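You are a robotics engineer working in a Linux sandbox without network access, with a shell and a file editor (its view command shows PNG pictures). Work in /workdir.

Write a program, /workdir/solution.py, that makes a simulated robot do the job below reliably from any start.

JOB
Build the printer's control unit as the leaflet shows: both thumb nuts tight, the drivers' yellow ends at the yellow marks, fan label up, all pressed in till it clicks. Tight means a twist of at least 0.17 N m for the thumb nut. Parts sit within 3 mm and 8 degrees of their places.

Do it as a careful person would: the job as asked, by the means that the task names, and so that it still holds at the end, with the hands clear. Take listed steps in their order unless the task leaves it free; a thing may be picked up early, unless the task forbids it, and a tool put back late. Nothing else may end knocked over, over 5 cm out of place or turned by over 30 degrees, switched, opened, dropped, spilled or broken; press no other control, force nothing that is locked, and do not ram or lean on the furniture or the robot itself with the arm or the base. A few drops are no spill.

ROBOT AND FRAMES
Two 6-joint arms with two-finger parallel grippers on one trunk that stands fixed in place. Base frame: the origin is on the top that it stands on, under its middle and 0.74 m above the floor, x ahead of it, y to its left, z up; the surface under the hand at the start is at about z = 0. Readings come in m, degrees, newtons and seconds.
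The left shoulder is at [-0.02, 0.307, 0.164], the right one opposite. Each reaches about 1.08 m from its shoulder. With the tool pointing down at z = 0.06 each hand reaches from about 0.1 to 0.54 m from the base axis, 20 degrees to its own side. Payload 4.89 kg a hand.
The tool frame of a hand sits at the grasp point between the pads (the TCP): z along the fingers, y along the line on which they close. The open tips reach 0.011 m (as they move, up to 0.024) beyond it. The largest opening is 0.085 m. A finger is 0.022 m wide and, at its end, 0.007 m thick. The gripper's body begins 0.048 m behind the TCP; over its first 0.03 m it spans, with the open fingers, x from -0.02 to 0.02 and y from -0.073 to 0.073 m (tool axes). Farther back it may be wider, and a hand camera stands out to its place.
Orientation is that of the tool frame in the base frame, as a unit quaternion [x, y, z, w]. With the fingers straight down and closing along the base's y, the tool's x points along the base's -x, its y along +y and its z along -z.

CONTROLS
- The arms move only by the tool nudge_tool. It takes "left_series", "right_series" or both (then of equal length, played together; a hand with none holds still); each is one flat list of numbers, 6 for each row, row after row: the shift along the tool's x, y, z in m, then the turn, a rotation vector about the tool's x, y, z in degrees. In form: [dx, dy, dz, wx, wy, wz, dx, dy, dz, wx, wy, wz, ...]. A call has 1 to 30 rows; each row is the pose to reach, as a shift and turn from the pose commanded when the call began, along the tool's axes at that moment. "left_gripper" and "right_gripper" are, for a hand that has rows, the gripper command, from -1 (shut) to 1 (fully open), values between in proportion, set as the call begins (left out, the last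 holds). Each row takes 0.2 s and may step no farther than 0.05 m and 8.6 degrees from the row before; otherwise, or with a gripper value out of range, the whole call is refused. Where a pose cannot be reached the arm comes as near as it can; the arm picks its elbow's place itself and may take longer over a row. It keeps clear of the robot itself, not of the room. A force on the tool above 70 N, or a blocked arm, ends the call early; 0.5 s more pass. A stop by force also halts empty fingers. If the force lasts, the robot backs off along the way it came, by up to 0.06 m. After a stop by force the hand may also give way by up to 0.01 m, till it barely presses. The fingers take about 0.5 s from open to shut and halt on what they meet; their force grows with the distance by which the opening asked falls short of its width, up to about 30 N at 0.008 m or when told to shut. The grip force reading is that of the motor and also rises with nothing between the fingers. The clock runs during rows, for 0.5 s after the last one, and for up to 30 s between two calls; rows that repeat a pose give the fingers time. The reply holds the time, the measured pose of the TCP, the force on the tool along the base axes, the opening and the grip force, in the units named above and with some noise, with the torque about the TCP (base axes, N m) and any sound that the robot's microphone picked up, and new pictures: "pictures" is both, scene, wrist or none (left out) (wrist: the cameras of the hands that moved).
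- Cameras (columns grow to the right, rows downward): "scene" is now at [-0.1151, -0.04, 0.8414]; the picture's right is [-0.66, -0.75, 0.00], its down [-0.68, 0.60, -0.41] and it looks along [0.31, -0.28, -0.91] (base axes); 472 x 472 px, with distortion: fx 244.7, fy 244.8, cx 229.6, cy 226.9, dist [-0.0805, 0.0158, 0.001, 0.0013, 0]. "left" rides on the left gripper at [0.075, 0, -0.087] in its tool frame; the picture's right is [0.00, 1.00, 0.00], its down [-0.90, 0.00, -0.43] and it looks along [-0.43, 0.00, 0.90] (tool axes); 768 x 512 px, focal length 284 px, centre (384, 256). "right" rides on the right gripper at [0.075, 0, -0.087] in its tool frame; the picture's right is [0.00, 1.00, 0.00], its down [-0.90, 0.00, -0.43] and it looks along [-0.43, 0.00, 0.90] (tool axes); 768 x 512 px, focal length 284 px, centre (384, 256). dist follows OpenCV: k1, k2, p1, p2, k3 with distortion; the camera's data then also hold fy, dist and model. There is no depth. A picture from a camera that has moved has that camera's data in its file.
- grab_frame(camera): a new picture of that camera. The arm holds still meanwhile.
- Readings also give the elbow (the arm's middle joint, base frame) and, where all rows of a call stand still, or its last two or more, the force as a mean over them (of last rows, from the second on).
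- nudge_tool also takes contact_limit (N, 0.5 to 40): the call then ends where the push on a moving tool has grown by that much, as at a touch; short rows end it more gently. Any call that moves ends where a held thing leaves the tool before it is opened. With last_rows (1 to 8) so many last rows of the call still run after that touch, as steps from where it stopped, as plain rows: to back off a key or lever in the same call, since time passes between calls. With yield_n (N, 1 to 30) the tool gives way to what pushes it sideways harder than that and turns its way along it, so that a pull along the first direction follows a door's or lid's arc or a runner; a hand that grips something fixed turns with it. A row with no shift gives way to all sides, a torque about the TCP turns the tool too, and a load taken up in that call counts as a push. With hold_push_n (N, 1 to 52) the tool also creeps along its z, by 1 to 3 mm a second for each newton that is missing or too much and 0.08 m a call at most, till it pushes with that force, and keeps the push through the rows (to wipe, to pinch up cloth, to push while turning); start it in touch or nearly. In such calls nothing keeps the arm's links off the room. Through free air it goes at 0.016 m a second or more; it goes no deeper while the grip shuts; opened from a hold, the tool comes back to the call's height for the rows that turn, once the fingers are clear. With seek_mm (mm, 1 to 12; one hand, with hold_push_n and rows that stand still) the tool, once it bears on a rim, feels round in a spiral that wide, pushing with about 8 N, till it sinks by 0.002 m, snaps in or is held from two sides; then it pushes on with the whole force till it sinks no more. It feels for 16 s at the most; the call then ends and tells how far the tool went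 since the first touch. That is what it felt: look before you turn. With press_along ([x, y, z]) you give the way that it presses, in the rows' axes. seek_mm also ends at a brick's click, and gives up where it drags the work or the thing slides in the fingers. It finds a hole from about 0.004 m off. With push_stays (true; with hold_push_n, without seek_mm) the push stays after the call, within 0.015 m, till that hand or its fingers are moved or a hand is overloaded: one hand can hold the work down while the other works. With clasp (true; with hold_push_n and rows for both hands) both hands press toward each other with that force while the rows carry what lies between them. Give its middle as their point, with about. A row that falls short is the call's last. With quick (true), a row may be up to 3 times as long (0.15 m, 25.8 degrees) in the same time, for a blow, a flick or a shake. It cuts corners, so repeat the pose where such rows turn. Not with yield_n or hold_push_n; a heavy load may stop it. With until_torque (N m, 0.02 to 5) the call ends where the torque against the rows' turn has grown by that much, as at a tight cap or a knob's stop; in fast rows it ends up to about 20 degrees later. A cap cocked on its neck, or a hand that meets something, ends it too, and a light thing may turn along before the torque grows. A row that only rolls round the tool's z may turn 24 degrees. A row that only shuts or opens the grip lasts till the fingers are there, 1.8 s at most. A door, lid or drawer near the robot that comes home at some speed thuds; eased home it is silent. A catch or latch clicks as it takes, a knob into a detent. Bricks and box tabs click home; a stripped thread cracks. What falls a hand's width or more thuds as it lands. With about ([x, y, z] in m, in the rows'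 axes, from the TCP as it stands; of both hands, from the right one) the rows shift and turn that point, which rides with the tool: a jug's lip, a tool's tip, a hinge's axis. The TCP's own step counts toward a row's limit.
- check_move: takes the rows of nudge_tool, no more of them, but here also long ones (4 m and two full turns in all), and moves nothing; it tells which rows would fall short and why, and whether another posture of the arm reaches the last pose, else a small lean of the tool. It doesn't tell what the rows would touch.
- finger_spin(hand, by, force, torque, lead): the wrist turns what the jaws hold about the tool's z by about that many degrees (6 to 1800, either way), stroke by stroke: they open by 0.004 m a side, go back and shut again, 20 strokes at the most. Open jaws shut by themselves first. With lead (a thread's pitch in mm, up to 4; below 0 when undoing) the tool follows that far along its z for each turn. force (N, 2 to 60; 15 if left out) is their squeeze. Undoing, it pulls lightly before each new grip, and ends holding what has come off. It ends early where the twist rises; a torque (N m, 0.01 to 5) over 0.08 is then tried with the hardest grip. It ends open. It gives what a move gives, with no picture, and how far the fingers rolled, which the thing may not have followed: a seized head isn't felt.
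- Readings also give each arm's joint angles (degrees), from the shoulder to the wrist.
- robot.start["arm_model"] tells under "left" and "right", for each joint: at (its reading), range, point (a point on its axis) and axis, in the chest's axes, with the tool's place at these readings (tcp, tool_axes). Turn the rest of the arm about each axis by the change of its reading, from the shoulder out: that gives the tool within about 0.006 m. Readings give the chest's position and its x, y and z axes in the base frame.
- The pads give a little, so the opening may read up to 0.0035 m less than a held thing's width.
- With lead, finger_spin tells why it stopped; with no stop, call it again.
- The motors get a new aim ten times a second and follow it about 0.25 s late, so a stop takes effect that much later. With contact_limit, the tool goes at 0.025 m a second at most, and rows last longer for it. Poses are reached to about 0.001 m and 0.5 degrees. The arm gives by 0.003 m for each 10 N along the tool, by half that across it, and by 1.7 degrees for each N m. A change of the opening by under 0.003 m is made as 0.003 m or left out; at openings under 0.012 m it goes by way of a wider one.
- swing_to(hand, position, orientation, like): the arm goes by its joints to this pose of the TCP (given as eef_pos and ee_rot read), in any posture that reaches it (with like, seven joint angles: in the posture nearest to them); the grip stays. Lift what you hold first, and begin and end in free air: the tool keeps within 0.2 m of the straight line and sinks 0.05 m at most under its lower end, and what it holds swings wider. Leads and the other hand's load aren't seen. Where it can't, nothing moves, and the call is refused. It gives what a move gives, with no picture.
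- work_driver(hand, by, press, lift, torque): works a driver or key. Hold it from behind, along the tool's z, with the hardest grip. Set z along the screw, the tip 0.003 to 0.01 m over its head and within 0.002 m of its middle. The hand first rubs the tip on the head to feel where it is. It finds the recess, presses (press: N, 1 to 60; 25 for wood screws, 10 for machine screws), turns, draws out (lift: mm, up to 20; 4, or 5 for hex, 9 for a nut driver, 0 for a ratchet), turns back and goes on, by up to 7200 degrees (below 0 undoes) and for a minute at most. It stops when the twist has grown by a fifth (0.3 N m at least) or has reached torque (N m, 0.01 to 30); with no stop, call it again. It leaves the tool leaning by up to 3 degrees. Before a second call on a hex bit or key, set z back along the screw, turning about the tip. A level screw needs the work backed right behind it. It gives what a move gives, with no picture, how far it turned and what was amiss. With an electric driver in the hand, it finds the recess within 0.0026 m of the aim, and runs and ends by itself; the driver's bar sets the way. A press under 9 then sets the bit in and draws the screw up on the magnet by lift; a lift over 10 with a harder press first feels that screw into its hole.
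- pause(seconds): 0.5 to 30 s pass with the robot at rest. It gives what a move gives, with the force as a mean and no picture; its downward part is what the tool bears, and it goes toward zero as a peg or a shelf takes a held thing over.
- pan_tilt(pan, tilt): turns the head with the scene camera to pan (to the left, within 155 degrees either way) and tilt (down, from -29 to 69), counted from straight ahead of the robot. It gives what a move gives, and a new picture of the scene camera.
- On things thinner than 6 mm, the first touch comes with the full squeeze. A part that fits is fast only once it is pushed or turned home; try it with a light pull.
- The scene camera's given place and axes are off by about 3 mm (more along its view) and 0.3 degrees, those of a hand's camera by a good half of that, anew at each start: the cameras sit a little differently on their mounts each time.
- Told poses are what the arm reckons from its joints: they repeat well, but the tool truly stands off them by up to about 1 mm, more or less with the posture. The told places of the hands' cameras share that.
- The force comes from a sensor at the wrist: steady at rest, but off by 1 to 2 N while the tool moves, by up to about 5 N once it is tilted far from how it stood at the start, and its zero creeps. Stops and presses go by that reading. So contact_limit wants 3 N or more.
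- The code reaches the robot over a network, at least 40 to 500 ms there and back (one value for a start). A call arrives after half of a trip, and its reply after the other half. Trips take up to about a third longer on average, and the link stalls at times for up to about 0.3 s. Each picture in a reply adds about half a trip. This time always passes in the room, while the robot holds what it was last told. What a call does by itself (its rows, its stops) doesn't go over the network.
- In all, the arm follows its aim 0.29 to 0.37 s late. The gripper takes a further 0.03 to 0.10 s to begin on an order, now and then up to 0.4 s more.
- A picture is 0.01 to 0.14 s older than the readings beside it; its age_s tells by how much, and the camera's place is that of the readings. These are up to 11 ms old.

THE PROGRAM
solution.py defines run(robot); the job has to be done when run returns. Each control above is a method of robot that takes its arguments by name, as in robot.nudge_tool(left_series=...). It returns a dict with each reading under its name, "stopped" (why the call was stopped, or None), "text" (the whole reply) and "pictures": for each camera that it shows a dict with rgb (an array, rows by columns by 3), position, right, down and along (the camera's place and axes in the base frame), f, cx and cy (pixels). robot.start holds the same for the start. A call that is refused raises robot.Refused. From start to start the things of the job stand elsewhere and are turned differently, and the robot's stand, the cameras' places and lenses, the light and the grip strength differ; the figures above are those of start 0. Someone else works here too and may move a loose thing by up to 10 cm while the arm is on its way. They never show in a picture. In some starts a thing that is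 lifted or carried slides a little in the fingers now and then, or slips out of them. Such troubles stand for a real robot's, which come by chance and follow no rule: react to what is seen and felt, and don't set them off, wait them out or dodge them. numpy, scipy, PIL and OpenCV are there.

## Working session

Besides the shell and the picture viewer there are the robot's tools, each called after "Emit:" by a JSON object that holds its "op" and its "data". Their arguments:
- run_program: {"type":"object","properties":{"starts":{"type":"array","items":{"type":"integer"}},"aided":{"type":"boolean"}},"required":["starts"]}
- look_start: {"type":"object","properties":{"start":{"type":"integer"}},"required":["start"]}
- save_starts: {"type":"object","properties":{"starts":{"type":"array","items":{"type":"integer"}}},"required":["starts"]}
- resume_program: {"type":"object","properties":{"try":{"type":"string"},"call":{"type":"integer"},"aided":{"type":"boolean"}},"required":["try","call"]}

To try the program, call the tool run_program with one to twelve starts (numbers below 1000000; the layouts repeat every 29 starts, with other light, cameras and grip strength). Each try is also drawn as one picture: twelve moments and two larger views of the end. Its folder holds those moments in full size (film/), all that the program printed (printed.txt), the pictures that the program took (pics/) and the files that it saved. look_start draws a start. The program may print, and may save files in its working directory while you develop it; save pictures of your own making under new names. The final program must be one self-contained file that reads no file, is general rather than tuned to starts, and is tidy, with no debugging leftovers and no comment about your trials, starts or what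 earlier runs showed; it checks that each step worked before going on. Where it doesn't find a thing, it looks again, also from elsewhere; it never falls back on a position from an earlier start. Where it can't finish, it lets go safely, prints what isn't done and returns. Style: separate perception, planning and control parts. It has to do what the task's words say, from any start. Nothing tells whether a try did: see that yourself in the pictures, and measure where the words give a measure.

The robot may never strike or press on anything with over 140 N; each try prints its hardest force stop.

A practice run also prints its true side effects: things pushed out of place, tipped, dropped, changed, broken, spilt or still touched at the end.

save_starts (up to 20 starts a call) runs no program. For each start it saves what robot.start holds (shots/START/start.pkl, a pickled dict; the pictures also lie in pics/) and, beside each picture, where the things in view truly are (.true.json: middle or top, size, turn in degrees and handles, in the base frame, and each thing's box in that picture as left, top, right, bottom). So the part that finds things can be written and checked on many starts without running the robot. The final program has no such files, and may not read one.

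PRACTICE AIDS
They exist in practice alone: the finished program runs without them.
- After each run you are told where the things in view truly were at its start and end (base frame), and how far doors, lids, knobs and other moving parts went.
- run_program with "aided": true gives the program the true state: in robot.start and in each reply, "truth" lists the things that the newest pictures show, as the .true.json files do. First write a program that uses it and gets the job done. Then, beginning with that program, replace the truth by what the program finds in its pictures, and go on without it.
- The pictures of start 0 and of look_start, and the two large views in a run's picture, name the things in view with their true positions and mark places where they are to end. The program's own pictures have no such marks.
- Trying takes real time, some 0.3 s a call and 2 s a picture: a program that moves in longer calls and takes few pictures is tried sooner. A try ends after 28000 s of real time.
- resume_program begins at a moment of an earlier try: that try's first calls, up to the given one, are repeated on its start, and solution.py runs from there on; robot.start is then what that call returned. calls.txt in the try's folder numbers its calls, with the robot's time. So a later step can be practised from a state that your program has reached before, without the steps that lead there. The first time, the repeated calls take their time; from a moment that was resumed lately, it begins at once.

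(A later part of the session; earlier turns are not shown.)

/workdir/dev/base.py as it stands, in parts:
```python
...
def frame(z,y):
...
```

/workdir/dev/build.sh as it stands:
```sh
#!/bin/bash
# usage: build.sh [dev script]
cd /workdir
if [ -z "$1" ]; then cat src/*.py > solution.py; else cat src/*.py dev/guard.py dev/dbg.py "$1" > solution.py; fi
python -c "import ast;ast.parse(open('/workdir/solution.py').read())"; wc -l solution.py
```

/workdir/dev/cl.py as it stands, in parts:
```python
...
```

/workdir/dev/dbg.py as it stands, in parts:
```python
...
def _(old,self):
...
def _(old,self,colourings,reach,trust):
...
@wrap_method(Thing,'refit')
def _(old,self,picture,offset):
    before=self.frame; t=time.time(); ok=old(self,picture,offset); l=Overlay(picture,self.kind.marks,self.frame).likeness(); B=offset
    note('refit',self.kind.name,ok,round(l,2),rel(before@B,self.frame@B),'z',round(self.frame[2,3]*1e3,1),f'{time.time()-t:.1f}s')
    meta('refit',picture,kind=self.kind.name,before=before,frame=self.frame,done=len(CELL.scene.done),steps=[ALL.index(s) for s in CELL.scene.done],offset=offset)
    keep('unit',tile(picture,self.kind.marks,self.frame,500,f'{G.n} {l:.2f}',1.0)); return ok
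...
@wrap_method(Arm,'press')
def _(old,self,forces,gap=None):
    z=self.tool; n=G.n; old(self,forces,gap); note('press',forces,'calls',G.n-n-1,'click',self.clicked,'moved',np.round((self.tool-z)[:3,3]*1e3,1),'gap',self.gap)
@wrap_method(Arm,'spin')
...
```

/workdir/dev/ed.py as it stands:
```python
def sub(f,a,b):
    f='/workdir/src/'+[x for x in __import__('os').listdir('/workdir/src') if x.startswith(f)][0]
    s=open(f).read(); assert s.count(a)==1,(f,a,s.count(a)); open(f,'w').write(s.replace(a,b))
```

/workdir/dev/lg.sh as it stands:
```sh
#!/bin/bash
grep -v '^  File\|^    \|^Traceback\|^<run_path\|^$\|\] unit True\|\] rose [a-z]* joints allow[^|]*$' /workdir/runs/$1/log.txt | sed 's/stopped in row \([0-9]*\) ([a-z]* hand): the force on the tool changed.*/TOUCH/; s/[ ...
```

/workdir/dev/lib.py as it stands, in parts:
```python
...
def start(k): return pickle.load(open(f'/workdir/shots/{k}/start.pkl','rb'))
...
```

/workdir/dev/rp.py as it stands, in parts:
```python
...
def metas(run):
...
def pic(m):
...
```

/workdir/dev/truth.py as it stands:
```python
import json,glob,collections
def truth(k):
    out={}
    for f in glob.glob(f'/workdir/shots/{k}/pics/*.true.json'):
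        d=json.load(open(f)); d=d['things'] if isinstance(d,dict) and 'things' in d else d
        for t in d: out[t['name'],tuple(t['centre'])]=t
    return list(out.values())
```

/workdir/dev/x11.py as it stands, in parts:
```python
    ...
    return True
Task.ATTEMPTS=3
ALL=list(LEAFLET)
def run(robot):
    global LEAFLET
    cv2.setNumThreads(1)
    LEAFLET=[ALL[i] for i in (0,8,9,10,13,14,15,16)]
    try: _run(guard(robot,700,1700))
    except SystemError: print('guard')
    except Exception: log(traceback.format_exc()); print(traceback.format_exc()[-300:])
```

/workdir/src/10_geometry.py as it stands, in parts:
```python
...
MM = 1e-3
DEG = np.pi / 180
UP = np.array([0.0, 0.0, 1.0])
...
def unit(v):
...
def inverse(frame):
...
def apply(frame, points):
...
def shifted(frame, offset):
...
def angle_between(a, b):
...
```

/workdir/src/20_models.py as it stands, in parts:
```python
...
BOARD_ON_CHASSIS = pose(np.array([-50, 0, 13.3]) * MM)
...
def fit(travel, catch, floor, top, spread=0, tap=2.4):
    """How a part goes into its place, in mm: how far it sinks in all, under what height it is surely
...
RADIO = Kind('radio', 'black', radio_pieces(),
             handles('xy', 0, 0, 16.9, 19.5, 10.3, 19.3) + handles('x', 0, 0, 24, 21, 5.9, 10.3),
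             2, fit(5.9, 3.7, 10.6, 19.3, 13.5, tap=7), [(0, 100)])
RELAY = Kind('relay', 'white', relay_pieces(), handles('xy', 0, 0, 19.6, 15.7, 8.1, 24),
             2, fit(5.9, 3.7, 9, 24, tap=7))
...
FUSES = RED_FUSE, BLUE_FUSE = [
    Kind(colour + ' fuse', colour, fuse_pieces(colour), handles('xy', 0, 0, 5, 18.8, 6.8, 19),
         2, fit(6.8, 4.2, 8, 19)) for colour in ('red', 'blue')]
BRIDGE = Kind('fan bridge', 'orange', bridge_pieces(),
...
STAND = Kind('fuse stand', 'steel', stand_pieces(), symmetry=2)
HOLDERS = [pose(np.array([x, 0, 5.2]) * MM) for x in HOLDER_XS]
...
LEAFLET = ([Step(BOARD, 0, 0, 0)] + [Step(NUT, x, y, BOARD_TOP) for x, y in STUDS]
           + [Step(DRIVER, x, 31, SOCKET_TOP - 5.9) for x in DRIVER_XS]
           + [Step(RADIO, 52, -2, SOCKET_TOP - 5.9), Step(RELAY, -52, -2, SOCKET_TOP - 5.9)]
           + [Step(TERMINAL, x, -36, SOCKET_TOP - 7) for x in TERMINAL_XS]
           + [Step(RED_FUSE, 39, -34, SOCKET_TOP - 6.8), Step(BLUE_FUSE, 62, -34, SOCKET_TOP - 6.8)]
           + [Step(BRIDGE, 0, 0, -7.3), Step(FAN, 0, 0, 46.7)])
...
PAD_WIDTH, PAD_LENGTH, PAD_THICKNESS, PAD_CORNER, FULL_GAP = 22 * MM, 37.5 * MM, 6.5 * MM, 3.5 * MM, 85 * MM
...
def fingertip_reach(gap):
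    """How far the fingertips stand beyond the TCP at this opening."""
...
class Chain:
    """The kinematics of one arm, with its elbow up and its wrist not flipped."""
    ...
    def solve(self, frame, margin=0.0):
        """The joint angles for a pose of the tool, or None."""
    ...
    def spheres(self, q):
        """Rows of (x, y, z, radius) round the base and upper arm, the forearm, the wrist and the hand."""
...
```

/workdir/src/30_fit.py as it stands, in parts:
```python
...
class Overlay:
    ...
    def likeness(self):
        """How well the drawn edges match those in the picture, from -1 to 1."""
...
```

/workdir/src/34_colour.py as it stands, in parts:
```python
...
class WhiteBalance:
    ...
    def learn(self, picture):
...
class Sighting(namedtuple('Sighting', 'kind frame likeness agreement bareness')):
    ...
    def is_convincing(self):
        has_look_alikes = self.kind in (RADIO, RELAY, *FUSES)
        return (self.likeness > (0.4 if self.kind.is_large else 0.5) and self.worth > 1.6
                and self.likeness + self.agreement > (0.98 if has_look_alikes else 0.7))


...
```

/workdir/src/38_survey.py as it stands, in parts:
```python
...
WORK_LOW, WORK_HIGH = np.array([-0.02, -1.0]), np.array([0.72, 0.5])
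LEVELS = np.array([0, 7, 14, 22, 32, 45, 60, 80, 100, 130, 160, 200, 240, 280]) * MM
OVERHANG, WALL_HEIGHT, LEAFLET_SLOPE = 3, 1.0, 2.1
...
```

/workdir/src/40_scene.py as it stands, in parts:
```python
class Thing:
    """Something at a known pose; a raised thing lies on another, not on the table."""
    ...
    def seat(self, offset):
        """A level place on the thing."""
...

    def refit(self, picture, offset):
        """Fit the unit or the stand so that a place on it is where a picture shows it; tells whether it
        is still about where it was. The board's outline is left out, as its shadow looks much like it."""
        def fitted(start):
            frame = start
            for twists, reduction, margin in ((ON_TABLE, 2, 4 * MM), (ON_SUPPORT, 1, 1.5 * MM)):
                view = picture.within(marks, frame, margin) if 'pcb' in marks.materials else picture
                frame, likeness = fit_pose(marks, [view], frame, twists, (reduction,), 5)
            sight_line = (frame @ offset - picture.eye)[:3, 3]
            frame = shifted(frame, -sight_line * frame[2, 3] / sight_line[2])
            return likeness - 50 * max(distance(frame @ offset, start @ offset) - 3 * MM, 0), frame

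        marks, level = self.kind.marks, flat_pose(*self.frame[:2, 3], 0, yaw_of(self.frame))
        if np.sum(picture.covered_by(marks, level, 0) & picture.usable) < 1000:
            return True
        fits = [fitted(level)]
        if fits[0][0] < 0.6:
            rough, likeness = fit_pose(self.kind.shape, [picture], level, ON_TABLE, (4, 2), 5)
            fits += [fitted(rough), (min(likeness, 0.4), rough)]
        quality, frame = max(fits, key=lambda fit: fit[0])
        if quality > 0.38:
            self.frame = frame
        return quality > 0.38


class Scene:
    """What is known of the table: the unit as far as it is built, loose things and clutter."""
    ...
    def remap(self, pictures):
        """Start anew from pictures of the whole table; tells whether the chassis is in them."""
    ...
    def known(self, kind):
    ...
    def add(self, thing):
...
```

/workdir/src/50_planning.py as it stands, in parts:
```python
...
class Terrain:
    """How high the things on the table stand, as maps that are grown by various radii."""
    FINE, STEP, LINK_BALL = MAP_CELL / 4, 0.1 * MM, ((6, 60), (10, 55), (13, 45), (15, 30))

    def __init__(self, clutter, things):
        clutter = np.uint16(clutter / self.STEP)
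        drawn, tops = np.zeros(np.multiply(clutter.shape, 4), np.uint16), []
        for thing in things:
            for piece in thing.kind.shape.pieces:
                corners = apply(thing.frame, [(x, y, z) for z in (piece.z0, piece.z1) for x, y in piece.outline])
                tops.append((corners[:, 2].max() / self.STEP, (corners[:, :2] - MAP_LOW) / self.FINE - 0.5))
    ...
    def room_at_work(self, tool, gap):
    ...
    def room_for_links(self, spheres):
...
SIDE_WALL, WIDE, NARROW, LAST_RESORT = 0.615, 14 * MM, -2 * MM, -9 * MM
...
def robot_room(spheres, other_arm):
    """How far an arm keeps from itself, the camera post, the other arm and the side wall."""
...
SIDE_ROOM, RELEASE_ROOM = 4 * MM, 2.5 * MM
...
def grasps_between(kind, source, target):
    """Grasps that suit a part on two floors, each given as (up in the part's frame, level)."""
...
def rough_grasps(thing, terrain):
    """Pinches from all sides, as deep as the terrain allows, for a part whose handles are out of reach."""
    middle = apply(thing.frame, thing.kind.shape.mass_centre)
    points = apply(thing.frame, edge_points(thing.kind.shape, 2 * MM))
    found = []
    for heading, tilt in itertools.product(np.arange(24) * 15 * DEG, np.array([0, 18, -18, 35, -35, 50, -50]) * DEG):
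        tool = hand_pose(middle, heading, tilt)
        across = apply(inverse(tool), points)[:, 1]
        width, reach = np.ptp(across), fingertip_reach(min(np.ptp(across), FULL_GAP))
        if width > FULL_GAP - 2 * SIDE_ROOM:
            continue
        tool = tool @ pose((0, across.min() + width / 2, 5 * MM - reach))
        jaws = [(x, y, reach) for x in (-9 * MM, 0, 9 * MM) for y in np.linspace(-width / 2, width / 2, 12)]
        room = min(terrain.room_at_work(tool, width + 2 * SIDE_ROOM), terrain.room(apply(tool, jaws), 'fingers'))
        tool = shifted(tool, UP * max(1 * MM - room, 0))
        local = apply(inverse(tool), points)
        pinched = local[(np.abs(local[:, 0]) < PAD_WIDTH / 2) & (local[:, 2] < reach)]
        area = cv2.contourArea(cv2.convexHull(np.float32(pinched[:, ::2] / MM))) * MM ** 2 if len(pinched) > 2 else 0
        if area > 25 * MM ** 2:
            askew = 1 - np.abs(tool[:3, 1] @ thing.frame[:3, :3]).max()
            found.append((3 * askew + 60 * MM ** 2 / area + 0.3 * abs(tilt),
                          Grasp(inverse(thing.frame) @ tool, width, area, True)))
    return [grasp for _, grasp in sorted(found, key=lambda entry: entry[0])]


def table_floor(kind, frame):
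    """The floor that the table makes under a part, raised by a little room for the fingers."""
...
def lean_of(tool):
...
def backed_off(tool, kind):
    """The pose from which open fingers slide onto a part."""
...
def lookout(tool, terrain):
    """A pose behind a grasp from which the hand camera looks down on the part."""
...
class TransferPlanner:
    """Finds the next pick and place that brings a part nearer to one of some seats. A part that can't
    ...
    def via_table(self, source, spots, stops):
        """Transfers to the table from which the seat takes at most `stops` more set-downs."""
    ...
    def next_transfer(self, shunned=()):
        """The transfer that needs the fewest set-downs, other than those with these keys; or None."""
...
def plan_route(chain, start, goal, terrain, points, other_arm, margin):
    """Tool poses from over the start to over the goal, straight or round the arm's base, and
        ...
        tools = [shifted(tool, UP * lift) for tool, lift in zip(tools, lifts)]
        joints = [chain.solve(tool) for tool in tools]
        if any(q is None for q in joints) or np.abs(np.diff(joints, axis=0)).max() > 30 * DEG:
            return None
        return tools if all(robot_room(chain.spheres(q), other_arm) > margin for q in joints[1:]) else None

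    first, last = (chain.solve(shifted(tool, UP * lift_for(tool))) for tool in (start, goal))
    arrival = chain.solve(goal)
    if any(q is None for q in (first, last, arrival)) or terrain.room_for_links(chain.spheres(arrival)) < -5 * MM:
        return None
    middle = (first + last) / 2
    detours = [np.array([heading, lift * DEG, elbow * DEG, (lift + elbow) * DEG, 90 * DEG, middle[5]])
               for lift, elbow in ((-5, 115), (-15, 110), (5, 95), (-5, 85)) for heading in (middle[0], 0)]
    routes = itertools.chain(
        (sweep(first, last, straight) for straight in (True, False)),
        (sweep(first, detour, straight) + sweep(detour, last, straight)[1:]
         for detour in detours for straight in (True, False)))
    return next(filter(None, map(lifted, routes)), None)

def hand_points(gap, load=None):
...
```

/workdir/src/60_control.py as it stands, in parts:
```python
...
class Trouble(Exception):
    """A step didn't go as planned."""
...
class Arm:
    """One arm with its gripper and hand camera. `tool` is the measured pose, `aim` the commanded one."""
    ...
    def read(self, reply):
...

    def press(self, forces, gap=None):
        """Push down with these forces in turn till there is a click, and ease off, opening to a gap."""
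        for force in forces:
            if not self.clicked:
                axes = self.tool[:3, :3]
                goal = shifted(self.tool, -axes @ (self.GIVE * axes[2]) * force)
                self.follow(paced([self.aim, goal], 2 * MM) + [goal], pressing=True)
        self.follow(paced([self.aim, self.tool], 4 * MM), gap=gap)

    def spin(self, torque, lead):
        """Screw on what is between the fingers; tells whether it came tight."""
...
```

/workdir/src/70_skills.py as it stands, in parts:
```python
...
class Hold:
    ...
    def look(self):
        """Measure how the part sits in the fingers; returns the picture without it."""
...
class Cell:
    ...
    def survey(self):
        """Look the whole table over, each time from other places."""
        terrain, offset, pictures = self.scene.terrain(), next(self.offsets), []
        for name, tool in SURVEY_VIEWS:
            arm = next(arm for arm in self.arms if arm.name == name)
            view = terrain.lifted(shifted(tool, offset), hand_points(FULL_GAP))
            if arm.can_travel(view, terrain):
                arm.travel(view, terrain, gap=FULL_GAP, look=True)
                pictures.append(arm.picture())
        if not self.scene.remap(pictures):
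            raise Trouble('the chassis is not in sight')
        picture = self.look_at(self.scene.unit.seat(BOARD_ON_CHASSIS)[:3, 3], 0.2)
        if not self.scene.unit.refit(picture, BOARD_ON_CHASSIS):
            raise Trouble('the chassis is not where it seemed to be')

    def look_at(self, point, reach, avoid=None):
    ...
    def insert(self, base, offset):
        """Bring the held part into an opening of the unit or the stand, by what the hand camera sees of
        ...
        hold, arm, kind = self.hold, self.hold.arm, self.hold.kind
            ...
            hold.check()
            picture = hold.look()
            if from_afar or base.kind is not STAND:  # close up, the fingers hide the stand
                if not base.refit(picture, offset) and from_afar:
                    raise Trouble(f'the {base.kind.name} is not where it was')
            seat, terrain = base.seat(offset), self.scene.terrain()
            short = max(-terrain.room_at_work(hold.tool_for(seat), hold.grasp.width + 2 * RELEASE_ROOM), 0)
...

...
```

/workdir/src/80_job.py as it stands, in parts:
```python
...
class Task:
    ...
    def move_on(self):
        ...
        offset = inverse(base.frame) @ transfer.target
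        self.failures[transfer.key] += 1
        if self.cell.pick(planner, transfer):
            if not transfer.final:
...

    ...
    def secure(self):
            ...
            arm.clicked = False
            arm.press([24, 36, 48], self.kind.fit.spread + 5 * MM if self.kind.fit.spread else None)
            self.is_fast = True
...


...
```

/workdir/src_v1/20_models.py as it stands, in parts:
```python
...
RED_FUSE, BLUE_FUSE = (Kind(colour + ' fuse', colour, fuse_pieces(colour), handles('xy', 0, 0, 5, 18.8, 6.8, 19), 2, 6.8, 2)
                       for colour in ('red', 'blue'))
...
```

```bash
cd /workdir; dev/lg.sh 023_start149 200 | sed -n '/^.449 /,$p' | grep -v "refit chassis" | head -24; python - <<'E'
exec(open('/workdir/dev/lib.py').read())
print([ (g,round(fingertip_reach(g*MM)*1e3,1)) for g in (0,5,18.8,24,27,32,50,85)], PAD_CORNER, PAD_WIDTH)
E
python dev/tiles.py 023_start149 445 470 see 300 4; sed -n 262,315p src/20_models.py
```

```text
[449 1100s] TROUBLE the blue fuse is not in the fingers as it should be ['carry_out', 'move_on', 'pick', 'check']
[463 1146s] survey [0.2103 -0.3112 0.] 91 ['fan bridge', 'fuse stand'] 34s
[464 1150s] examine blue f L0.88 A0.80 B1.00 OK [0.4721 -0.1533 0.0025] [1. 0. 0.] [0. 1. -0.] [-1.2 0. -0.] [('blade fuse', [-0.1, 0.3, 0.5], 90)]
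[464 1150s] plan blue fuse left table lean 0 0 w 18.8 area 51 [0.4928 -0.1562] 0.5s
[467 1164s] see blue f L0.94 A0.70 B1.00 OK [0.4715 -0.1526 0.0025] [1. 0. 0.] [0. -0.8 -0.] [0.7 -0. 0.] [('blade fuse', [0.5, -0.4, 0.5], 90)]
[471 1172s] picked 0.0187
[472 1175s] inhand blue fuse 0.78 [0.3 0. 0.2] [-0. -0. -0.]
[474 1181s] let_go blue fuse foot z -0.3 F [-0.3 0. 0.4]
[476 1184s] plan blue fuse left final lean 48 42 w 18.8 area 25 [0.4025 -0.1412] 0.1s
[478 1187s] see blue f L0.91 A0.70 B1.00 OK [0.4845 -0.1521 0.0025] [1. 0. 0.] [0. -0.6 -0.3] [0.1 -0. 0.] [('blade fuse', [0.5, -0.9, 0.5], 90)]
[482 1196s] picked 0.0187
[483 1200s] inhand blue fuse 0.76 [-0.1 -0. 0.] [0. 0. -0.]
[483 1200s] refit fuse stand True 0.8 [-1. 0.3 1.1] [0. 0. -0.2] z 0.0 0.1s
[484 1203s] inhand blue fuse 0.74 [-0.1 -0.1 0.] [0. -0. -0.]
[486 1208s] feed blue fuse True short 0.0 calls 1 [-0.4 -0. -0.3] [-0. 0.2 -0.1] tool [0.1 -0. 0.]
[486 1208s] let_go blue fuse foot z 4.9 F [-0.8 0. 3.5]
[488 1211s] plan blue fuse left final lean 0 0 w 5.0 area 191 [0.244 -0.2984] 0.3s
[490 1216s] see blue f L0.78 A0.34 B0.70 OK [0.402 -0.1422 0.0147] [0. 0. 1.] [-0. 0.2 0.] [0. 0. -1.9] [('blade fuse', [1.0, -0.8, -0.7], 0)]
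[494 1223s] picked 0.0051
[495 1226s] inhand blue fuse 0.88 [-0.2 -0.1 0.1] [-0. 0. 0.]
[496 1230s] inhand blue fuse 0.88 [0.1 -0.5 0.] [-0. 0. 0.]
[522 1283s] feel blue fuse False rim 6.9 probes 24 moved [0.5 0.1 1.8] F [-0.4 -0.9 -0.2]
[522 1283s] feed blue fuse False short 0.0 calls 25 [-0. 0.6 8.7] [0.2 0.2 -0.1] tool [0.6 -0.1 -0.]
[523 1283s] inhand blue fuse 0.81 [0.2 -0.4 0.] [-0. 0. -0.]
[(0, np.float64(24.2)), (5, np.float64(24.4)), (18.8, np.float64(24.4)), (24, np.float64(24.1)), (27, np.float64(23.9)), (32, np.float64(23.5)), (50, np.float64(21.1)), (85, np.float64(11.0))] 0.0035 0.022
# =============================================================================

PAD_WIDTH, PAD_LENGTH, PAD_THICKNESS, PAD_CORNER, FULL_GAP = 22 * MM, 37.5 * MM, 6.5 * MM, 3.5 * MM, 85 * MM
SIDEWAYS = pose(rotation=np.array([[0, 0, 1], [1, 0, 0], [0, 1, 0]]))
FACE_ON = pose(rotation=np.array([[0, 1, 0], [0, 0, 1], [1, 0, 0]]))


def fingertip_reach(gap):
    """How far the fingertips stand beyond the TCP at this opening."""
    return np.sqrt(0.0575 ** 2 - (0.037 - (FULL_GAP - gap) / 2) ** 2) - 0.033


def pad_outline(tip):
    """The face of a pad as (z, x) corners in the tool frame."""
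    half, c = PAD_WIDTH / 2, PAD_CORNER
    side = [(tip - PAD_LENGTH, half), (tip - c, half), (tip - 0.3 * c, half - 0.3 * c), (tip, half - c)]
    return np.array([(z, -x) for z, x in side] + side[::-1])


def pads_shape(gap):
    """Both pads, to be drawn at tool @ FACE_ON."""
    outline, pieces = pad_outline(fingertip_reach(gap)), []
    for side in (-1, 1):
        for material, depths in (('pad', (0, 1.3 * MM)), ('finger', (1.3 * MM, PAD_THICKNESS))):
            pieces.append(Piece(f'{material} {side}', outline, *sorted(side * (gap / 2 + np.array(depths)))))
    return Shape(pieces)


def linkage_shape(gap):
    """The links that carry the pads and, after them, the palm; to be drawn at tool @ SIDEWAYS."""
    inner, tip = gap / 2 / MM, fingertip_reach(gap) / MM
    knuckle = 68 if inner < 30 else 72
    outlines = [(8, [(inner + 6, tip - 5), (inner + 11, tip - 9), (inner + 14, tip - 22), (inner + 14, tip - 40),
                     (inner + 6, tip - 40)]),
                (14, [(inner, tip - 37), (inner + 11, tip - 36), (inner + 27, tip - 43), (inner + 27, tip - 56),
                      (inner, tip - 50)]),
                (14, [(inner + 20, tip - 44), (inner + 33, tip - 47), (knuckle, -68), (knuckle - 2, -96), (42, -96)]),
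                (20, [(inner + 5, tip - 41), (inner + 17, tip - 44), (20, -86), (5, -82), (inner + 2, tip - 50)]),
                (20, [(0, -48), (25, -50), (42, -80), (0, -96)])]
    return Shape([Piece('link', cv2.convexHull(np.float32(outline) * np.float32((side, 1)))[:, 0] * MM,
                        -half * MM, half * MM) for half, outline in outlines for side in (-1, 1)])


def edge_points(shape, spacing):
    """Points along all edges of a shape."""
    points = []
    for piece in shape.pieces:
        rim = np.vstack([np.linspace(a, b, int(np.linalg.norm(b - a) / spacing) + 1, endpoint=False)
                         for a, b in zip(piece.outline, np.roll(piece.outline, -1, 0))])
        for z in np.linspace(piece.z0, piece.z1, int((piece.z1 - piece.z0) / spacing) + 2):
            corners = rim if z in (piece.z0, piece.z1) else piece.outline
            points.append(np.column_stack([corners, np.full(len(corners), z)]))
    return np.vstack(points)
```

View /workdir/v/a.png

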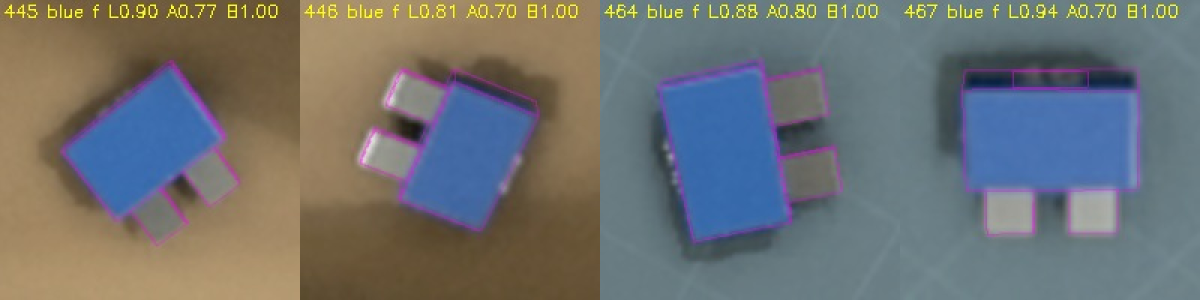

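```bash
cd /workdir; cat > dev/t114.py <<'E'
# rebuild a scene from the pictures of a run: scene_at(run, lo, hi, done)
exec(open('/workdir/dev/rp.py').read())
cv2.setNumThreads(1)
class FA:
    def __init__(s,name,S):
        s.name=name; s.chain=Chain(name,S); s.park_joints=np.array(Arm.PARKED[name])*DEG; s.park_pose=s.chain.tool(s.park_joints); s.parked=np.vstack(s.chain.spheres(s.park_joints)); s.aim=s.park_pose; s.joints=s.park_joints
def scene_at(run,lo,hi,done):
    S=start(0); arms=[FA('left',S),FA('right',S)]; arms[0].other,arms[1].other=arms[1],arms[0]
    M=metas(run); ms=[m for m in M if m['tag']=='pic' and lo<=m['n']<=hi]; sc=Scene([a.chain.shoulder for a in arms]); sc.done=[LEAFLET[i] for i in done]
    sc.remap([pic(m) for m in ms[:9]])
    for m in ms[9:]: sc.learn(pic(m))
    return sc,arms,M
def why(P,arm,tool,gap):
    low,high=(arm.chain.solve(shifted(tool,UP*l),6*DEG) for l in (0,0.07))
    if low is None or high is None: return 'IK'
    sp=arm.chain.spheres(low); return f'work {P.terrain.room_at_work(tool,gap):.4f} links {P.terrain.room_for_links(sp):.3f} robot {min(robot_room(s,arm.other.parked) for s in (sp,arm.chain.spheres(high))):.3f}'
def legs(P,transfer):
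    arm, grasp, terrain = transfer.arm, transfer.grasp, P.whole_terrain
    pick, place = P.thing.frame @ grasp.frame, transfer.target @ grasp.frame
    view, empty = lookout(pick, terrain), hand_points(FULL_GAP)
    L = ((arm.park_pose, backed_off(place, P.kind), empty), (arm.aim, view, empty),(view, backed_off(pick, P.kind), hand_points(grasp.width + 2 * SIDE_ROOM)),(pick, place, hand_points(grasp.width, apply(inverse(grasp.frame), P.outline))))
    return arm.name[0]+''.join(str(int(bool(plan_route(arm.chain, a, b, terrain, p, arm.other.parked,P.margin)))) for a,b,p in L)
E
cat > /tmp/a.py <<'E'
exec(open('/workdir/dev/t114.py').read())
for run,lo,hi in (('023_start145',488,504),('023_start149',341,445)):
    sc,arms,M=scene_at(run,lo,hi,(0,8,9,10)); m=[m for m in M if m['tag']=='see' and m['n']==hi][0]; th=Thing(BLUE_FUSE,m['frame']); sc.add(th)
    P=TransferPlanner(arms,sc,th,[sc.known(STAND)[0].seat(h) for h in HOLDERS],NARROW); fl=table_floor(th.kind,th.frame); print(th.centre,th.frame[:3,2],sc.survey.wall)
    for g in grasps_between(th.kind,fl,fl):
        tool=th.frame@g.frame; print(round(lean_of(tool)/DEG),np.round(tool[:3,2],1),np.round(tool[:3,0],1),round(g.area*1e6),[why(P,a,tool,g.width+0.008) for a in arms])
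    print([legs(P,t) for t in itertools.islice(P.via_table(th.frame,P.spots,0),10)])
E
timeout 300 python /tmp/a.py
```

```text
[ 0.628 -0.14   0.003] [-0.133 -0.991  0.   ] 0.746
0 [-0. -0. -1.] [-0.1 -1.   0. ] 51 ['work -0.1070 links 0.019 robot 0.131', 'work -0.1070 links 0.019 robot 0.163']
0 [-0. -0. -1.] [ 0.1  1.  -0. ] 51 ['work -0.1168 links 0.019 robot 0.131', 'work -0.1168 links 0.019 robot 0.163']
20 [-0.  -0.3 -0.9] [-0.1 -0.9  0.3] 37 ['work 0.0012 links -0.058 robot 0.131', 'work 0.0012 links -0.019 robot 0.161']
20 [-0.  -0.3 -0.9] [ 0.1  0.9 -0.3] 37 ['work 0.0012 links -0.058 robot 0.131', 'work 0.0012 links -0.019 robot 0.161']
20 [ 0.   0.3 -0.9] [-0.1 -0.9 -0.3] 37 ['work -0.1846 links -0.071 robot 0.131', 'work -0.1846 links -0.071 robot 0.168']
20 [ 0.   0.3 -0.9] [0.1 0.9 0.3] 37 ['work -0.1846 links -0.071 robot 0.131', 'work -0.1846 links -0.071 robot 0.168']
35 [-0.1 -0.6 -0.8] [-0.1 -0.8  0.6] 28 ['work 0.0011 links -0.121 robot 0.131', 'work 0.0011 links -0.031 robot 0.162']
35 [-0.1 -0.6 -0.8] [ 0.1  0.8 -0.6] 28 ['work 0.0011 links -0.121 robot 0.131', 'work 0.0011 links -0.031 robot 0.162']
35 [ 0.1  0.6 -0.8] [-0.1 -0.8 -0.6] 28 ['IK', 'work -0.2247 links -0.089 robot 0.175']
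35 [ 0.1  0.6 -0.8] [0.1 0.8 0.6] 28 ['IK', 'work -0.2247 links -0.089 robot 0.175']
[]
[ 0.557 -0.048  0.003] [0.796 0.605 0.   ] 0.746
0 [ 0.  0. -1.] [0.8 0.6 0. ] 51 ['work -0.0602 links 0.157 robot 0.131', 'work -0.0602 links 0.120 robot 0.162']
0 [ 0.  0. -1.] [-0.8 -0.6 -0. ] 51 ['work -0.0602 links 0.157 robot 0.131', 'work -0.0602 links 0.120 robot 0.162']
20 [ 0.3  0.2 -0.9] [0.7 0.6 0.3] 37 ['work -0.0475 links 0.185 robot 0.131', 'work -0.0475 links 0.134 robot 0.162']
20 [ 0.3  0.2 -0.9] [-0.7 -0.6 -0.3] 37 ['work -0.0475 links 0.185 robot 0.131', 'work -0.0475 links 0.134 robot 0.162']
20 [-0.3 -0.2 -0.9] [ 0.7  0.6 -0.3] 37 ['work 0.0012 links 0.194 robot 0.131', 'IK']
20 [-0.3 -0.2 -0.9] [-0.7 -0.6  0.3] 37 ['work 0.0012 links 0.194 robot 0.131', 'work 0.0012 links -0.019 robot 0.163']
35 [ 0.5  0.3 -0.8] [0.7 0.5 0.6] 28 ['work -0.0353 links 0.146 robot 0.131', 'work -0.0353 links 0.076 robot 0.161']
35 [ 0.5  0.3 -0.8] [-0.7 -0.5 -0.6] 28 ['work -0.0353 links 0.146 robot 0.131', 'work -0.0353 links 0.076 robot 0.161']
35 [-0.5 -0.3 -0.8] [ 0.7  0.5 -0.6] 28 ['work 0.0011 links -0.066 robot 0.131', 'IK']
35 [-0.5 -0.3 -0.8] [-0.7 -0.5  0.6] 28 ['work 0.0011 links -0.066 robot 0.131', 'work 0.0011 links -0.059 robot 0.163']
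['l1111', 'l1111', 'l1111', 'l1111', 'l1111', 'l1111', 'l1111', 'l1111', 'l1111', 'l1111']
```

```bash
cd /workdir; python - <<'E'
exec(open('/workdir/dev/ed.py').read())
sub('50','((6, 60), (10, 55), (13, 45), (15, 30))','((6, 50), (10, 45), (13, 35), (15, 20))')
sub('38','200, 240, 280])','200, 235, 270])')
sub('50','''            askew = 1 - np.abs(tool[:3, 1] @ thing.frame[:3, :3]).max()''','''            askew = 1 - np.abs(tool[:3, 1] @ thing.frame[:3, :2]).max()''')
sub('34','''        has_look_alikes = self.kind in (RADIO, RELAY, *FUSES)
''','''        has_look_alikes = self.kind in (RADIO, RELAY)
''')
sub('20','''2, fit(6.8, 4.2, 8, 19)) for''','''2, fit(6.8, 4.2, 8, 19, tap=7)) for''')
E
cat > /tmp/a.py <<'E'
exec(open('/workdir/dev/t114.py').read())
for run,lo,hi in (('023_start145',488,504),('023_start149',341,445)):
    sc,arms,M=scene_at(run,lo,hi,(0,8,9,10)); m=[m for m in M if m['tag']=='see' and m['n']==hi][0]; th=Thing(BLUE_FUSE,m['frame']); sc.add(th)
    for a in arms:
        t=[x for x in M if x['tag']=='pic' and x['n']==hi and x['hand']==a.name]
        if t: a.aim=t[0]['tool']
    for margin in (WIDE,NARROW):
        P=TransferPlanner(arms,sc,th,[sc.known(STAND)[0].seat(h) for h in HOLDERS],margin); tr=P.next_transfer()
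        print(tr and (tr.arm.name,tr.final,tr.grasp.rough,lean_of(th.frame@tr.grasp.frame)/DEG,tr.grasp.width,tr.target[:3,3]))
        print([legs(P,t) for t in itertools.islice(P.via_table(th.frame,P.spots,0),10)])
sc,arms,M=scene_at('023_start147',1,35,(0,))
E
timeout 300 python /tmp/a.py; grep -n "^.\(3[0-9]\|1[0-9]\) " runs/023_start147/log.txt | cut -c1-150 | head; python dev/cl.py 023_start147 34 36 | cut -c1-200
```

```text
('left', False, True, np.float64(18.000000000000007), np.float64(0.02277079704400231), array([ 0.54 , -0.11 ,  0.003]))
[]
('left', False, True, np.float64(18.000000000000007), np.float64(0.02277079704400231), array([ 0.54 , -0.11 ,  0.003]))
[]
('left', False, False, np.float64(20.00000000000001), np.float64(0.0188), array([ 0.488, -0.057,  0.002]))
['l1111', 'l1111', 'l1111', 'l1111', 'l1111', 'l1111', 'l1111', 'l1111', 'l1111', 'l1111']
('left', False, False, np.float64(20.00000000000001), np.float64(0.0188), array([ 0.488, -0.057,  0.002]))
['l1111', 'l1111', 'l1111', 'l1111', 'l1111', 'l1111', 'l1111', 'l1111', 'l1111', 'l1111']
2:[12 44s] refit chassis True 0.74 [-0.2  0.3  0.7] [0.  0.  0.2] z 0.0 0.5s
3:[12 44s] survey [ 0.3082 -0.5491  0.    ] -94 ['board', 'fan bridge', 'fuse stand'] 50s
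4:[12 44s] plan board right final  lean 20 20 w 16.0 area 282 [ 0.3115 -0.4992] 3.2s
5:[13 50s] see board L0.70 A0.63 B0.99 OK [ 0.1899 -0.2488  0.0135] [0. 0. 1.] [0.2 1.3 1. ] [ 0.   0.  -0.1] [('control board', [-0.9, -0.2, 0.5], 0)
6:[17 59s] picked 0.0161
7:[18 63s] inhand board  0.63 [-1.7 -2.  -2.3] [-0.  -6.9 -0. ]
8:[18 63s] refit chassis True 0.62 [0. 0. 0.] [0. 0. 0.] z 0.0 0.0s
9:[19 71s] inhand board  0.6 [-0.   0.2  0.3] [-0.  0.  0.]
10:[19 71s] refit chassis True 0.83 [-0.2 -0.1 -0. ] [ 0.   0.  -0.3] z 0.0 0.5s
15:[31 93s] press [8] calls 1 click False moved [ 0.3  0.7 -2.1] gap 0.0161
34 {right: 8 rows [0.1268, 0.0182, 0.1205, 0.81, -26.82, -4.19], quick: True, right_gripper: 1.0, pictures: wrist} -> [0.3379, -0.3766, 0.0694] F [0.1, -0.1, 0.9] g 0.0851
35 {right: 11 rows [0.0462, 0.0367, -0.0074, 40.66, 39.14, -85.09], quick: True, right_gripper: 1.0, pictures: wrist} -> [0.375, -0.3304, 0.0763] F [-0.6, 0.3, 0.6] g 0.0851
36 {right: 1 rows [0.0, 0.0, 0.0, 0.0, 0.0, 0.0], right_gripper: 1.0} -> [0.375, -0.3304, 0.0763] F [-0.5, 0.2, 1.0] g 0.0851
```

```bash
cd /workdir; cat > /tmp/a.py <<'E'
exec(open('/workdir/dev/t114.py').read())
sc,arms,M=scene_at('023_start147',1,34,(0,)) if False else scene_at('023_start147',36,51,(0,))
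m=[m for m in M if m['tag']=='see' and m['n']==34][0]; m2=[m for m in M if m['tag']=='see' and m['n']==35][0]; th=Thing(RADIO,m['frame']); sc.add(th)
a=arms[1]; a.aim=[x for x in M if x['tag']=='pic' and x['n']==35][0]['tool']; T=sc.terrain()
fl=table_floor(RADIO,th.frame)
for g in grasps_between(RADIO,fl,table_floor(RADIO,np.eye(4))):
    tool=m2['frame']@g.frame
    if angle_between(tool,a.aim)<6*DEG:
        for f in (m['frame'],m2['frame']):
            goal=backed_off(f@g.frame,RADIO); q=a.chain.solve(goal); print(round(lean_of(tool)/DEG),g.width,q/DEG,T.room_for_links(a.chain.spheres(q)),robot_room(a.chain.spheres(q),a.other.parked),[bool(plan_route(a.chain,a.aim,goal,T,hand_points(FULL_GAP,hand_points(g.width+.008)),a.other.parked,mg)) for mg in (WIDE,NARROW,LAST_RESORT)])
E
timeout 300 python /tmp/a.py
```

```text
51 0.0169 [ -4.351  22.557 113.8    85.526  94.864  -3.952] -0.026218718256554835 0.18094620135318595 [False, False, False]
51 0.0169 [ -4.801  22.595 113.733  85.467  94.428  -3.596] -0.02621871825655467 0.18165385578732812 [False, False, False]
51 0.024 [ -4.49   21.422 115.584  86.181  94.972  -4.04 ] -0.0008999333698762879 0.18116333420059594 [True, True, True]
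51 0.024 [ -4.927  21.461 115.514  86.121  94.526  -3.675] -0.0008999333698760936 0.18185438226273903 [True, True, True]
```

```bash
cd /workdir; python - <<'E'
exec(open('/workdir/dev/ed.py').read())
sub('50','''    if any(q is None for q in (first, last, arrival)) or terrain.room_for_links(chain.spheres(arrival)) < -5 * MM:
        return None
''','''    if any(q is None for q in (first, last, arrival)):
        return None
    if terrain.room_for_links(chain.spheres(arrival)) < 2 * min(margin, 0):
        return None
''')
sub('60','''    def press(self, forces, gap=None):
        """Push down with these forces in turn till there is a click, and ease off, opening to a gap."""''','''    def press(self, forces, widen=False):
        """Push down with these forces in turn till there is a click; then ease off, widening the grip if asked."""''')
sub('60','''4 * MM), gap=gap)

    def spin''','''4 * MM), gap=self.gap + 5 * MM if widen else None)

    def spin''')
sub('80','''self.kind.fit.spread + 5 * MM if self.kind.fit.spread else None)''','''widen=self.kind.fit.spread > 0)''')
sub('40','''    def refit(self, picture, offset):
        """Fit the unit or the stand so that a place on it is where a picture shows it; tells whether it
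        is still about where it was. The board's outline is left out, as its shadow looks much like it."""''','''    def refit(self, picture, offset, least=0.38):
        """Fit the unit or the stand so that a place on it is where a picture shows it; tells whether the
        fit has the least likeness. The board's outline is left out, as its shadow looks much like it."""''')
sub('40','''        if quality > 0.38:
            self.frame = frame
        return quality > 0.38''','''        if quality > least:
            self.frame = frame
        return quality > least''')
sub('70','''            picture = hold.look()
            if from_afar or base.kind is not STAND:  # close up, the fingers hide the stand
                if not base.refit(picture, offset) and from_afar:
                    raise Trouble(f'the {base.kind.name} is not where it was')
''','''            if base.kind is STAND:  # the fingers hide much of it
                base.refit(hold.look(), offset, least=0.7)
            elif not base.refit(hold.look(), offset) and from_afar:
                raise Trouble('the chassis is not where it was')
''')
sub('70','''        picture = self.look_at(self.scene.unit.seat(BOARD_ON_CHASSIS)[:3, 3], 0.2)
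        if not self.scene.unit.refit(picture, BOARD_ON_CHASSIS):
            raise Trouble('the chassis is not where it seemed to be')
''','''        self.measure(self.scene.unit, BOARD_ON_CHASSIS, 0.2)

    def measure(self, base, offset, reach):
        """Look closely at a place on the unit or the stand."""
        if not base.refit(self.look_at(base.seat(offset)[:3, 3], reach), offset):
            raise Trouble(f'the {base.kind.name} is not where it seemed to be')
''')
sub('80','''        self.failures[transfer.key] += 1
        if self.cell.pick''','''        if transfer.final and base.kind is STAND:
            self.cell.measure(base, offset, 0.15)
        self.failures[transfer.key] += 1
        if self.cell.pick''')
p='/workdir/dev/dbg.py'; s=open(p).read()
s=s.replace("""def _(old,self,forces,gap=None):
    z=self.tool; n=G.n; old(self,forces,gap);""","""def _(old,self,forces,widen=False):
    z=self.tool; n=G.n; old(self,forces,widen);""")
s=s.replace("""def _(old,self,picture,offset):
    before=self.frame; t=time.time(); ok=old(self,picture,offset);""","""def _(old,self,picture,offset,least=0.38):
    before=self.frame; t=time.time(); ok=old(self,picture,offset,least);""")
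open(p,'w').write(s)
s=open('/workdir/dev/x11.py').read().replace("(0,8,9,10,13,14,15,16)","(0,13)").replace("700,1700","220,480").replace("ATTEMPTS=3","ATTEMPTS=1")
open('/workdir/dev/x14.py','w').write(s)
E
dev/build.sh dev/x14.py
```

```text
2371 solution.py
```

Emit:
{"op": "run_program", "data": {"starts": [149,153,150], "aided": true}}

```text
start 149: the program ran to its end; ended at 168 s after 59 calls; force stops 0; side effects: none; picture: runs/024_start149/film.png
truly, at the start (base frame, m): controller chassis middle [0.21, -0.311, 0.02], turned 91.0 degrees; control board middle [0.148, -0.039, 0.014], turned -110.0 degrees; stepper driver middle [0.207, -0.501, 0.007], turned 177.0 degrees; stepper driver middle [0.326, -0.489, 0.012], turned -102.0 degrees; stepper driver middle [0.238, -0.653, 0.007], turned 118.0 degrees; stepper driver middle [0.299, -0.544, 0.007], turned -38.0 degrees; stepper driver middle [0.22, -0.602, 0.007], turned 143.0 degrees; terminal block middle [0.337, -0.602, 0.007], turned -92.0 degrees; terminal block middle [0.427, -0.3, 0.007], turned -112.0 degrees; terminal block middle [0.439, -0.425, 0.007], turned 148.0 degrees; blade fuse middle [0.471, -0.246, 0.003], turned -80.0 degrees; blade fuse middle [0.559, -0.049, 0.003], turned -143.0 degrees; relay middle [0.32, 0.029, 0.008], turned 51.0 degrees; radio module middle [0.468, -0.17, 0.009], turned -2.0 degrees; thumb nut middle [0.343, -0.403, 0.009], turned -125.0 degrees; thumb nut middle [0.401, -0.219, 0.009], turned 21.0 degrees
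truly, at the end (base frame, m): controller chassis middle [0.21, -0.311, 0.02], turned 91.0 degrees; control board middle [0.211, -0.361, 0.028], turned 92.0 degrees; terminal block middle [0.427, -0.3, 0.007], turned -112.0 degrees; blade fuse middle [0.402, -0.126, 0.007], turned -83.0 degrees; blade fuse middle [0.559, -0.049, 0.003], turned -143.0 degrees; relay middle [0.32, 0.029, 0.008], turned 51.0 degrees; radio module middle [0.468, -0.17, 0.009], turned -2.0 degrees; thumb nut middle [0.401, -0.219, 0.009], turned 21.0 degrees; fan bridge middle [0.426, -0.634, 0.026], turned 148.0 degrees; board fan middle [0.423, -0.513, 0.008], turned -87.0 degrees; fuse stand middle [0.406, -0.12, 0.006], turned -89.0 degrees; control unit leaflet middle [0.642, -0.314, 0.133], turned -90.0 degrees; planet gear middle [0.353, 0.186, 0.01], turned -68.0 degrees; planet gear middle [0.361, 0.256, 0.01], turned -79.0 degrees
red fuse: the red fuse is not where it was
FAILED red fuse
The control unit is built.

start 153: the program ran to its end; ended at 204 s after 81 calls; force stops 0; side effects: none; picture: runs/024_start153/film.png
truly, at the start (base frame, m): controller chassis middle [0.314, -0.146, 0.02], turned -92.0 degrees; control board middle [0.327, 0.232, 0.014], turned -24.0 degrees; stepper driver middle [0.131, -0.229, 0.007], turned -104.0 degrees; stepper driver middle [0.166, -0.311, 0.007], turned -108.0 degrees; stepper driver middle [0.298, -0.471, 0.007], turned -98.0 degrees; stepper driver middle [0.423, -0.325, 0.007], turned 109.0 degrees; stepper driver middle [0.348, -0.394, 0.007], turned 112.0 degrees; terminal block middle [0.404, -0.395, 0.007], turned 113.0 degrees; blade fuse middle [0.491, -0.008, 0.003], turned 178.0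 degrees; blade fuse middle [0.132, -0.116, 0.003], turned 92.0 degrees; relay middle [0.267, 0.053, 0.008], turned -81.0 degrees; radio module middle [0.191, 0.002, 0.009], turned 106.0 degrees; thumb nut middle [0.491, -0.104, 0.009], turned 95.0 degrees; thumb nut middle [0.427, -0.01, 0.009], turned 107.0 degrees; fan bridge middle [0.512, -0.447, 0.026], turned 52.0 degrees; board fan middle [0.457, -0.217, 0.008], turned -111.0 degrees
truly, at the end (base frame, m): controller chassis middle [0.314, -0.146, 0.02], turned -92.0 degrees; control board middle [0.316, -0.096, 0.028], turned -92.0 degrees; stepper driver middle [0.131, -0.229, 0.007], turned -104.0 degrees; stepper driver middle [0.166, -0.311, 0.007], turned -108.0 degrees; stepper driver middle [0.298, -0.471, 0.007], turned -98.0 degrees; stepper driver middle [0.423, -0.325, 0.007], turned 109.0 degrees; stepper driver middle [0.348, -0.394, 0.007], turned 112.0 degrees; terminal block middle [0.254, -0.455, 0.007], turned 148.0 degrees; terminal block middle [0.182, -0.378, 0.007], turned 158.0 degrees; terminal block middle [0.404, -0.395, 0.007], turned 113.0 degrees; blade fuse middle [0.28, -0.134, 0.027], turned -92.0 degrees; blade fuse middle [0.132, -0.116, 0.003], turned 92.0 degrees; relay middle [0.267, 0.053, 0.008], turned -81.0 degrees; radio module middle [0.191, 0.002, 0.009], turned 106.0 degrees; fan bridge middle [0.512, -0.447, 0.026], turned 52.0 degrees; fuse stand middle [0.403, 0.081, 0.006], turned -90.0 degrees
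The control unit is built.

start 150: the program ran to its end; ended at 197 s after 68 calls; force stops 0; side effects: none; picture: runs/024_start150/film.png
truly, at the start (base frame, m): controller chassis middle [0.273, -0.094, 0.02], turned -90.0 degrees; control board middle [0.131, 0.222, 0.014], turned -104.0 degrees; stepper driver middle [0.129, -0.262, 0.007], turned 3.0 degrees; stepper driver middle [0.16, -0.204, 0.007], turned 148.0 degrees; stepper driver middle [0.281, -0.306, 0.007], turned 136.0 degrees; terminal block middle [0.176, -0.296, 0.007], turned 18.0 degrees; terminal block middle [0.12, -0.14, 0.007], turned 32.0 degrees; terminal block middle [0.404, -0.253, 0.007], turned -175.0 degrees; blade fuse middle [0.159, -0.078, 0.003], turned -131.0 degrees; blade fuse middle [0.33, 0.247, 0.003], turned -95.0 degrees; relay middle [0.143, 0.043, 0.008], turned 72.0 degrees; radio module middle [0.445, 0.242, 0.009], turned 131.0 degrees; thumb nut middle [0.39, -0.064, 0.009], turned -42.0 degrees; thumb nut middle [0.432, 0.033, 0.009], turned -109.0 degrees; fan bridge middle [0.4, -0.366, 0.026], turned -50.0 degrees; board fan middle [0.428, -0.148, 0.008], turned -69.0 degrees
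truly, at the end (base frame, m): controller chassis middle [0.273, -0.094, 0.02], turned -90.0 degrees; control board middle [0.273, -0.045, 0.028], turned -90.0 degrees; stepper driver middle [0.129, -0.262, 0.007], turned 3.0 degrees; stepper driver middle [0.16, -0.204, 0.007], turned 148.0 degrees; stepper driver middle [0.188, -0.39, 0.007], turned 94.0 degrees; stepper driver middle [0.281, -0.306, 0.007], turned 136.0 degrees; stepper driver middle [0.228, -0.347, 0.007], turned -170.0 degrees; terminal block middle [0.176, -0.296, 0.007], turned 18.0 degrees; terminal block middle [0.12, -0.14, 0.007], turned 32.0 degrees; terminal block middle [0.404, -0.253, 0.007], turned -175.0 degrees; blade fuse middle [0.239, -0.084, 0.027], turned -90.0 degrees; blade fuse middle [0.33, 0.247, 0.003], turned -95.0 degrees; relay middle [0.143, 0.043, 0.008], turned 72.0 degrees; radio module middle [0.445, 0.242, 0.009], turned 131.0 degrees; fan bridge middle [0.4, -0.366, 0.026], turned -50.0 degrees; fuse stand middle [0.353, 0.132, 0.006], turned -90.0 degrees
The control unit is built.
```

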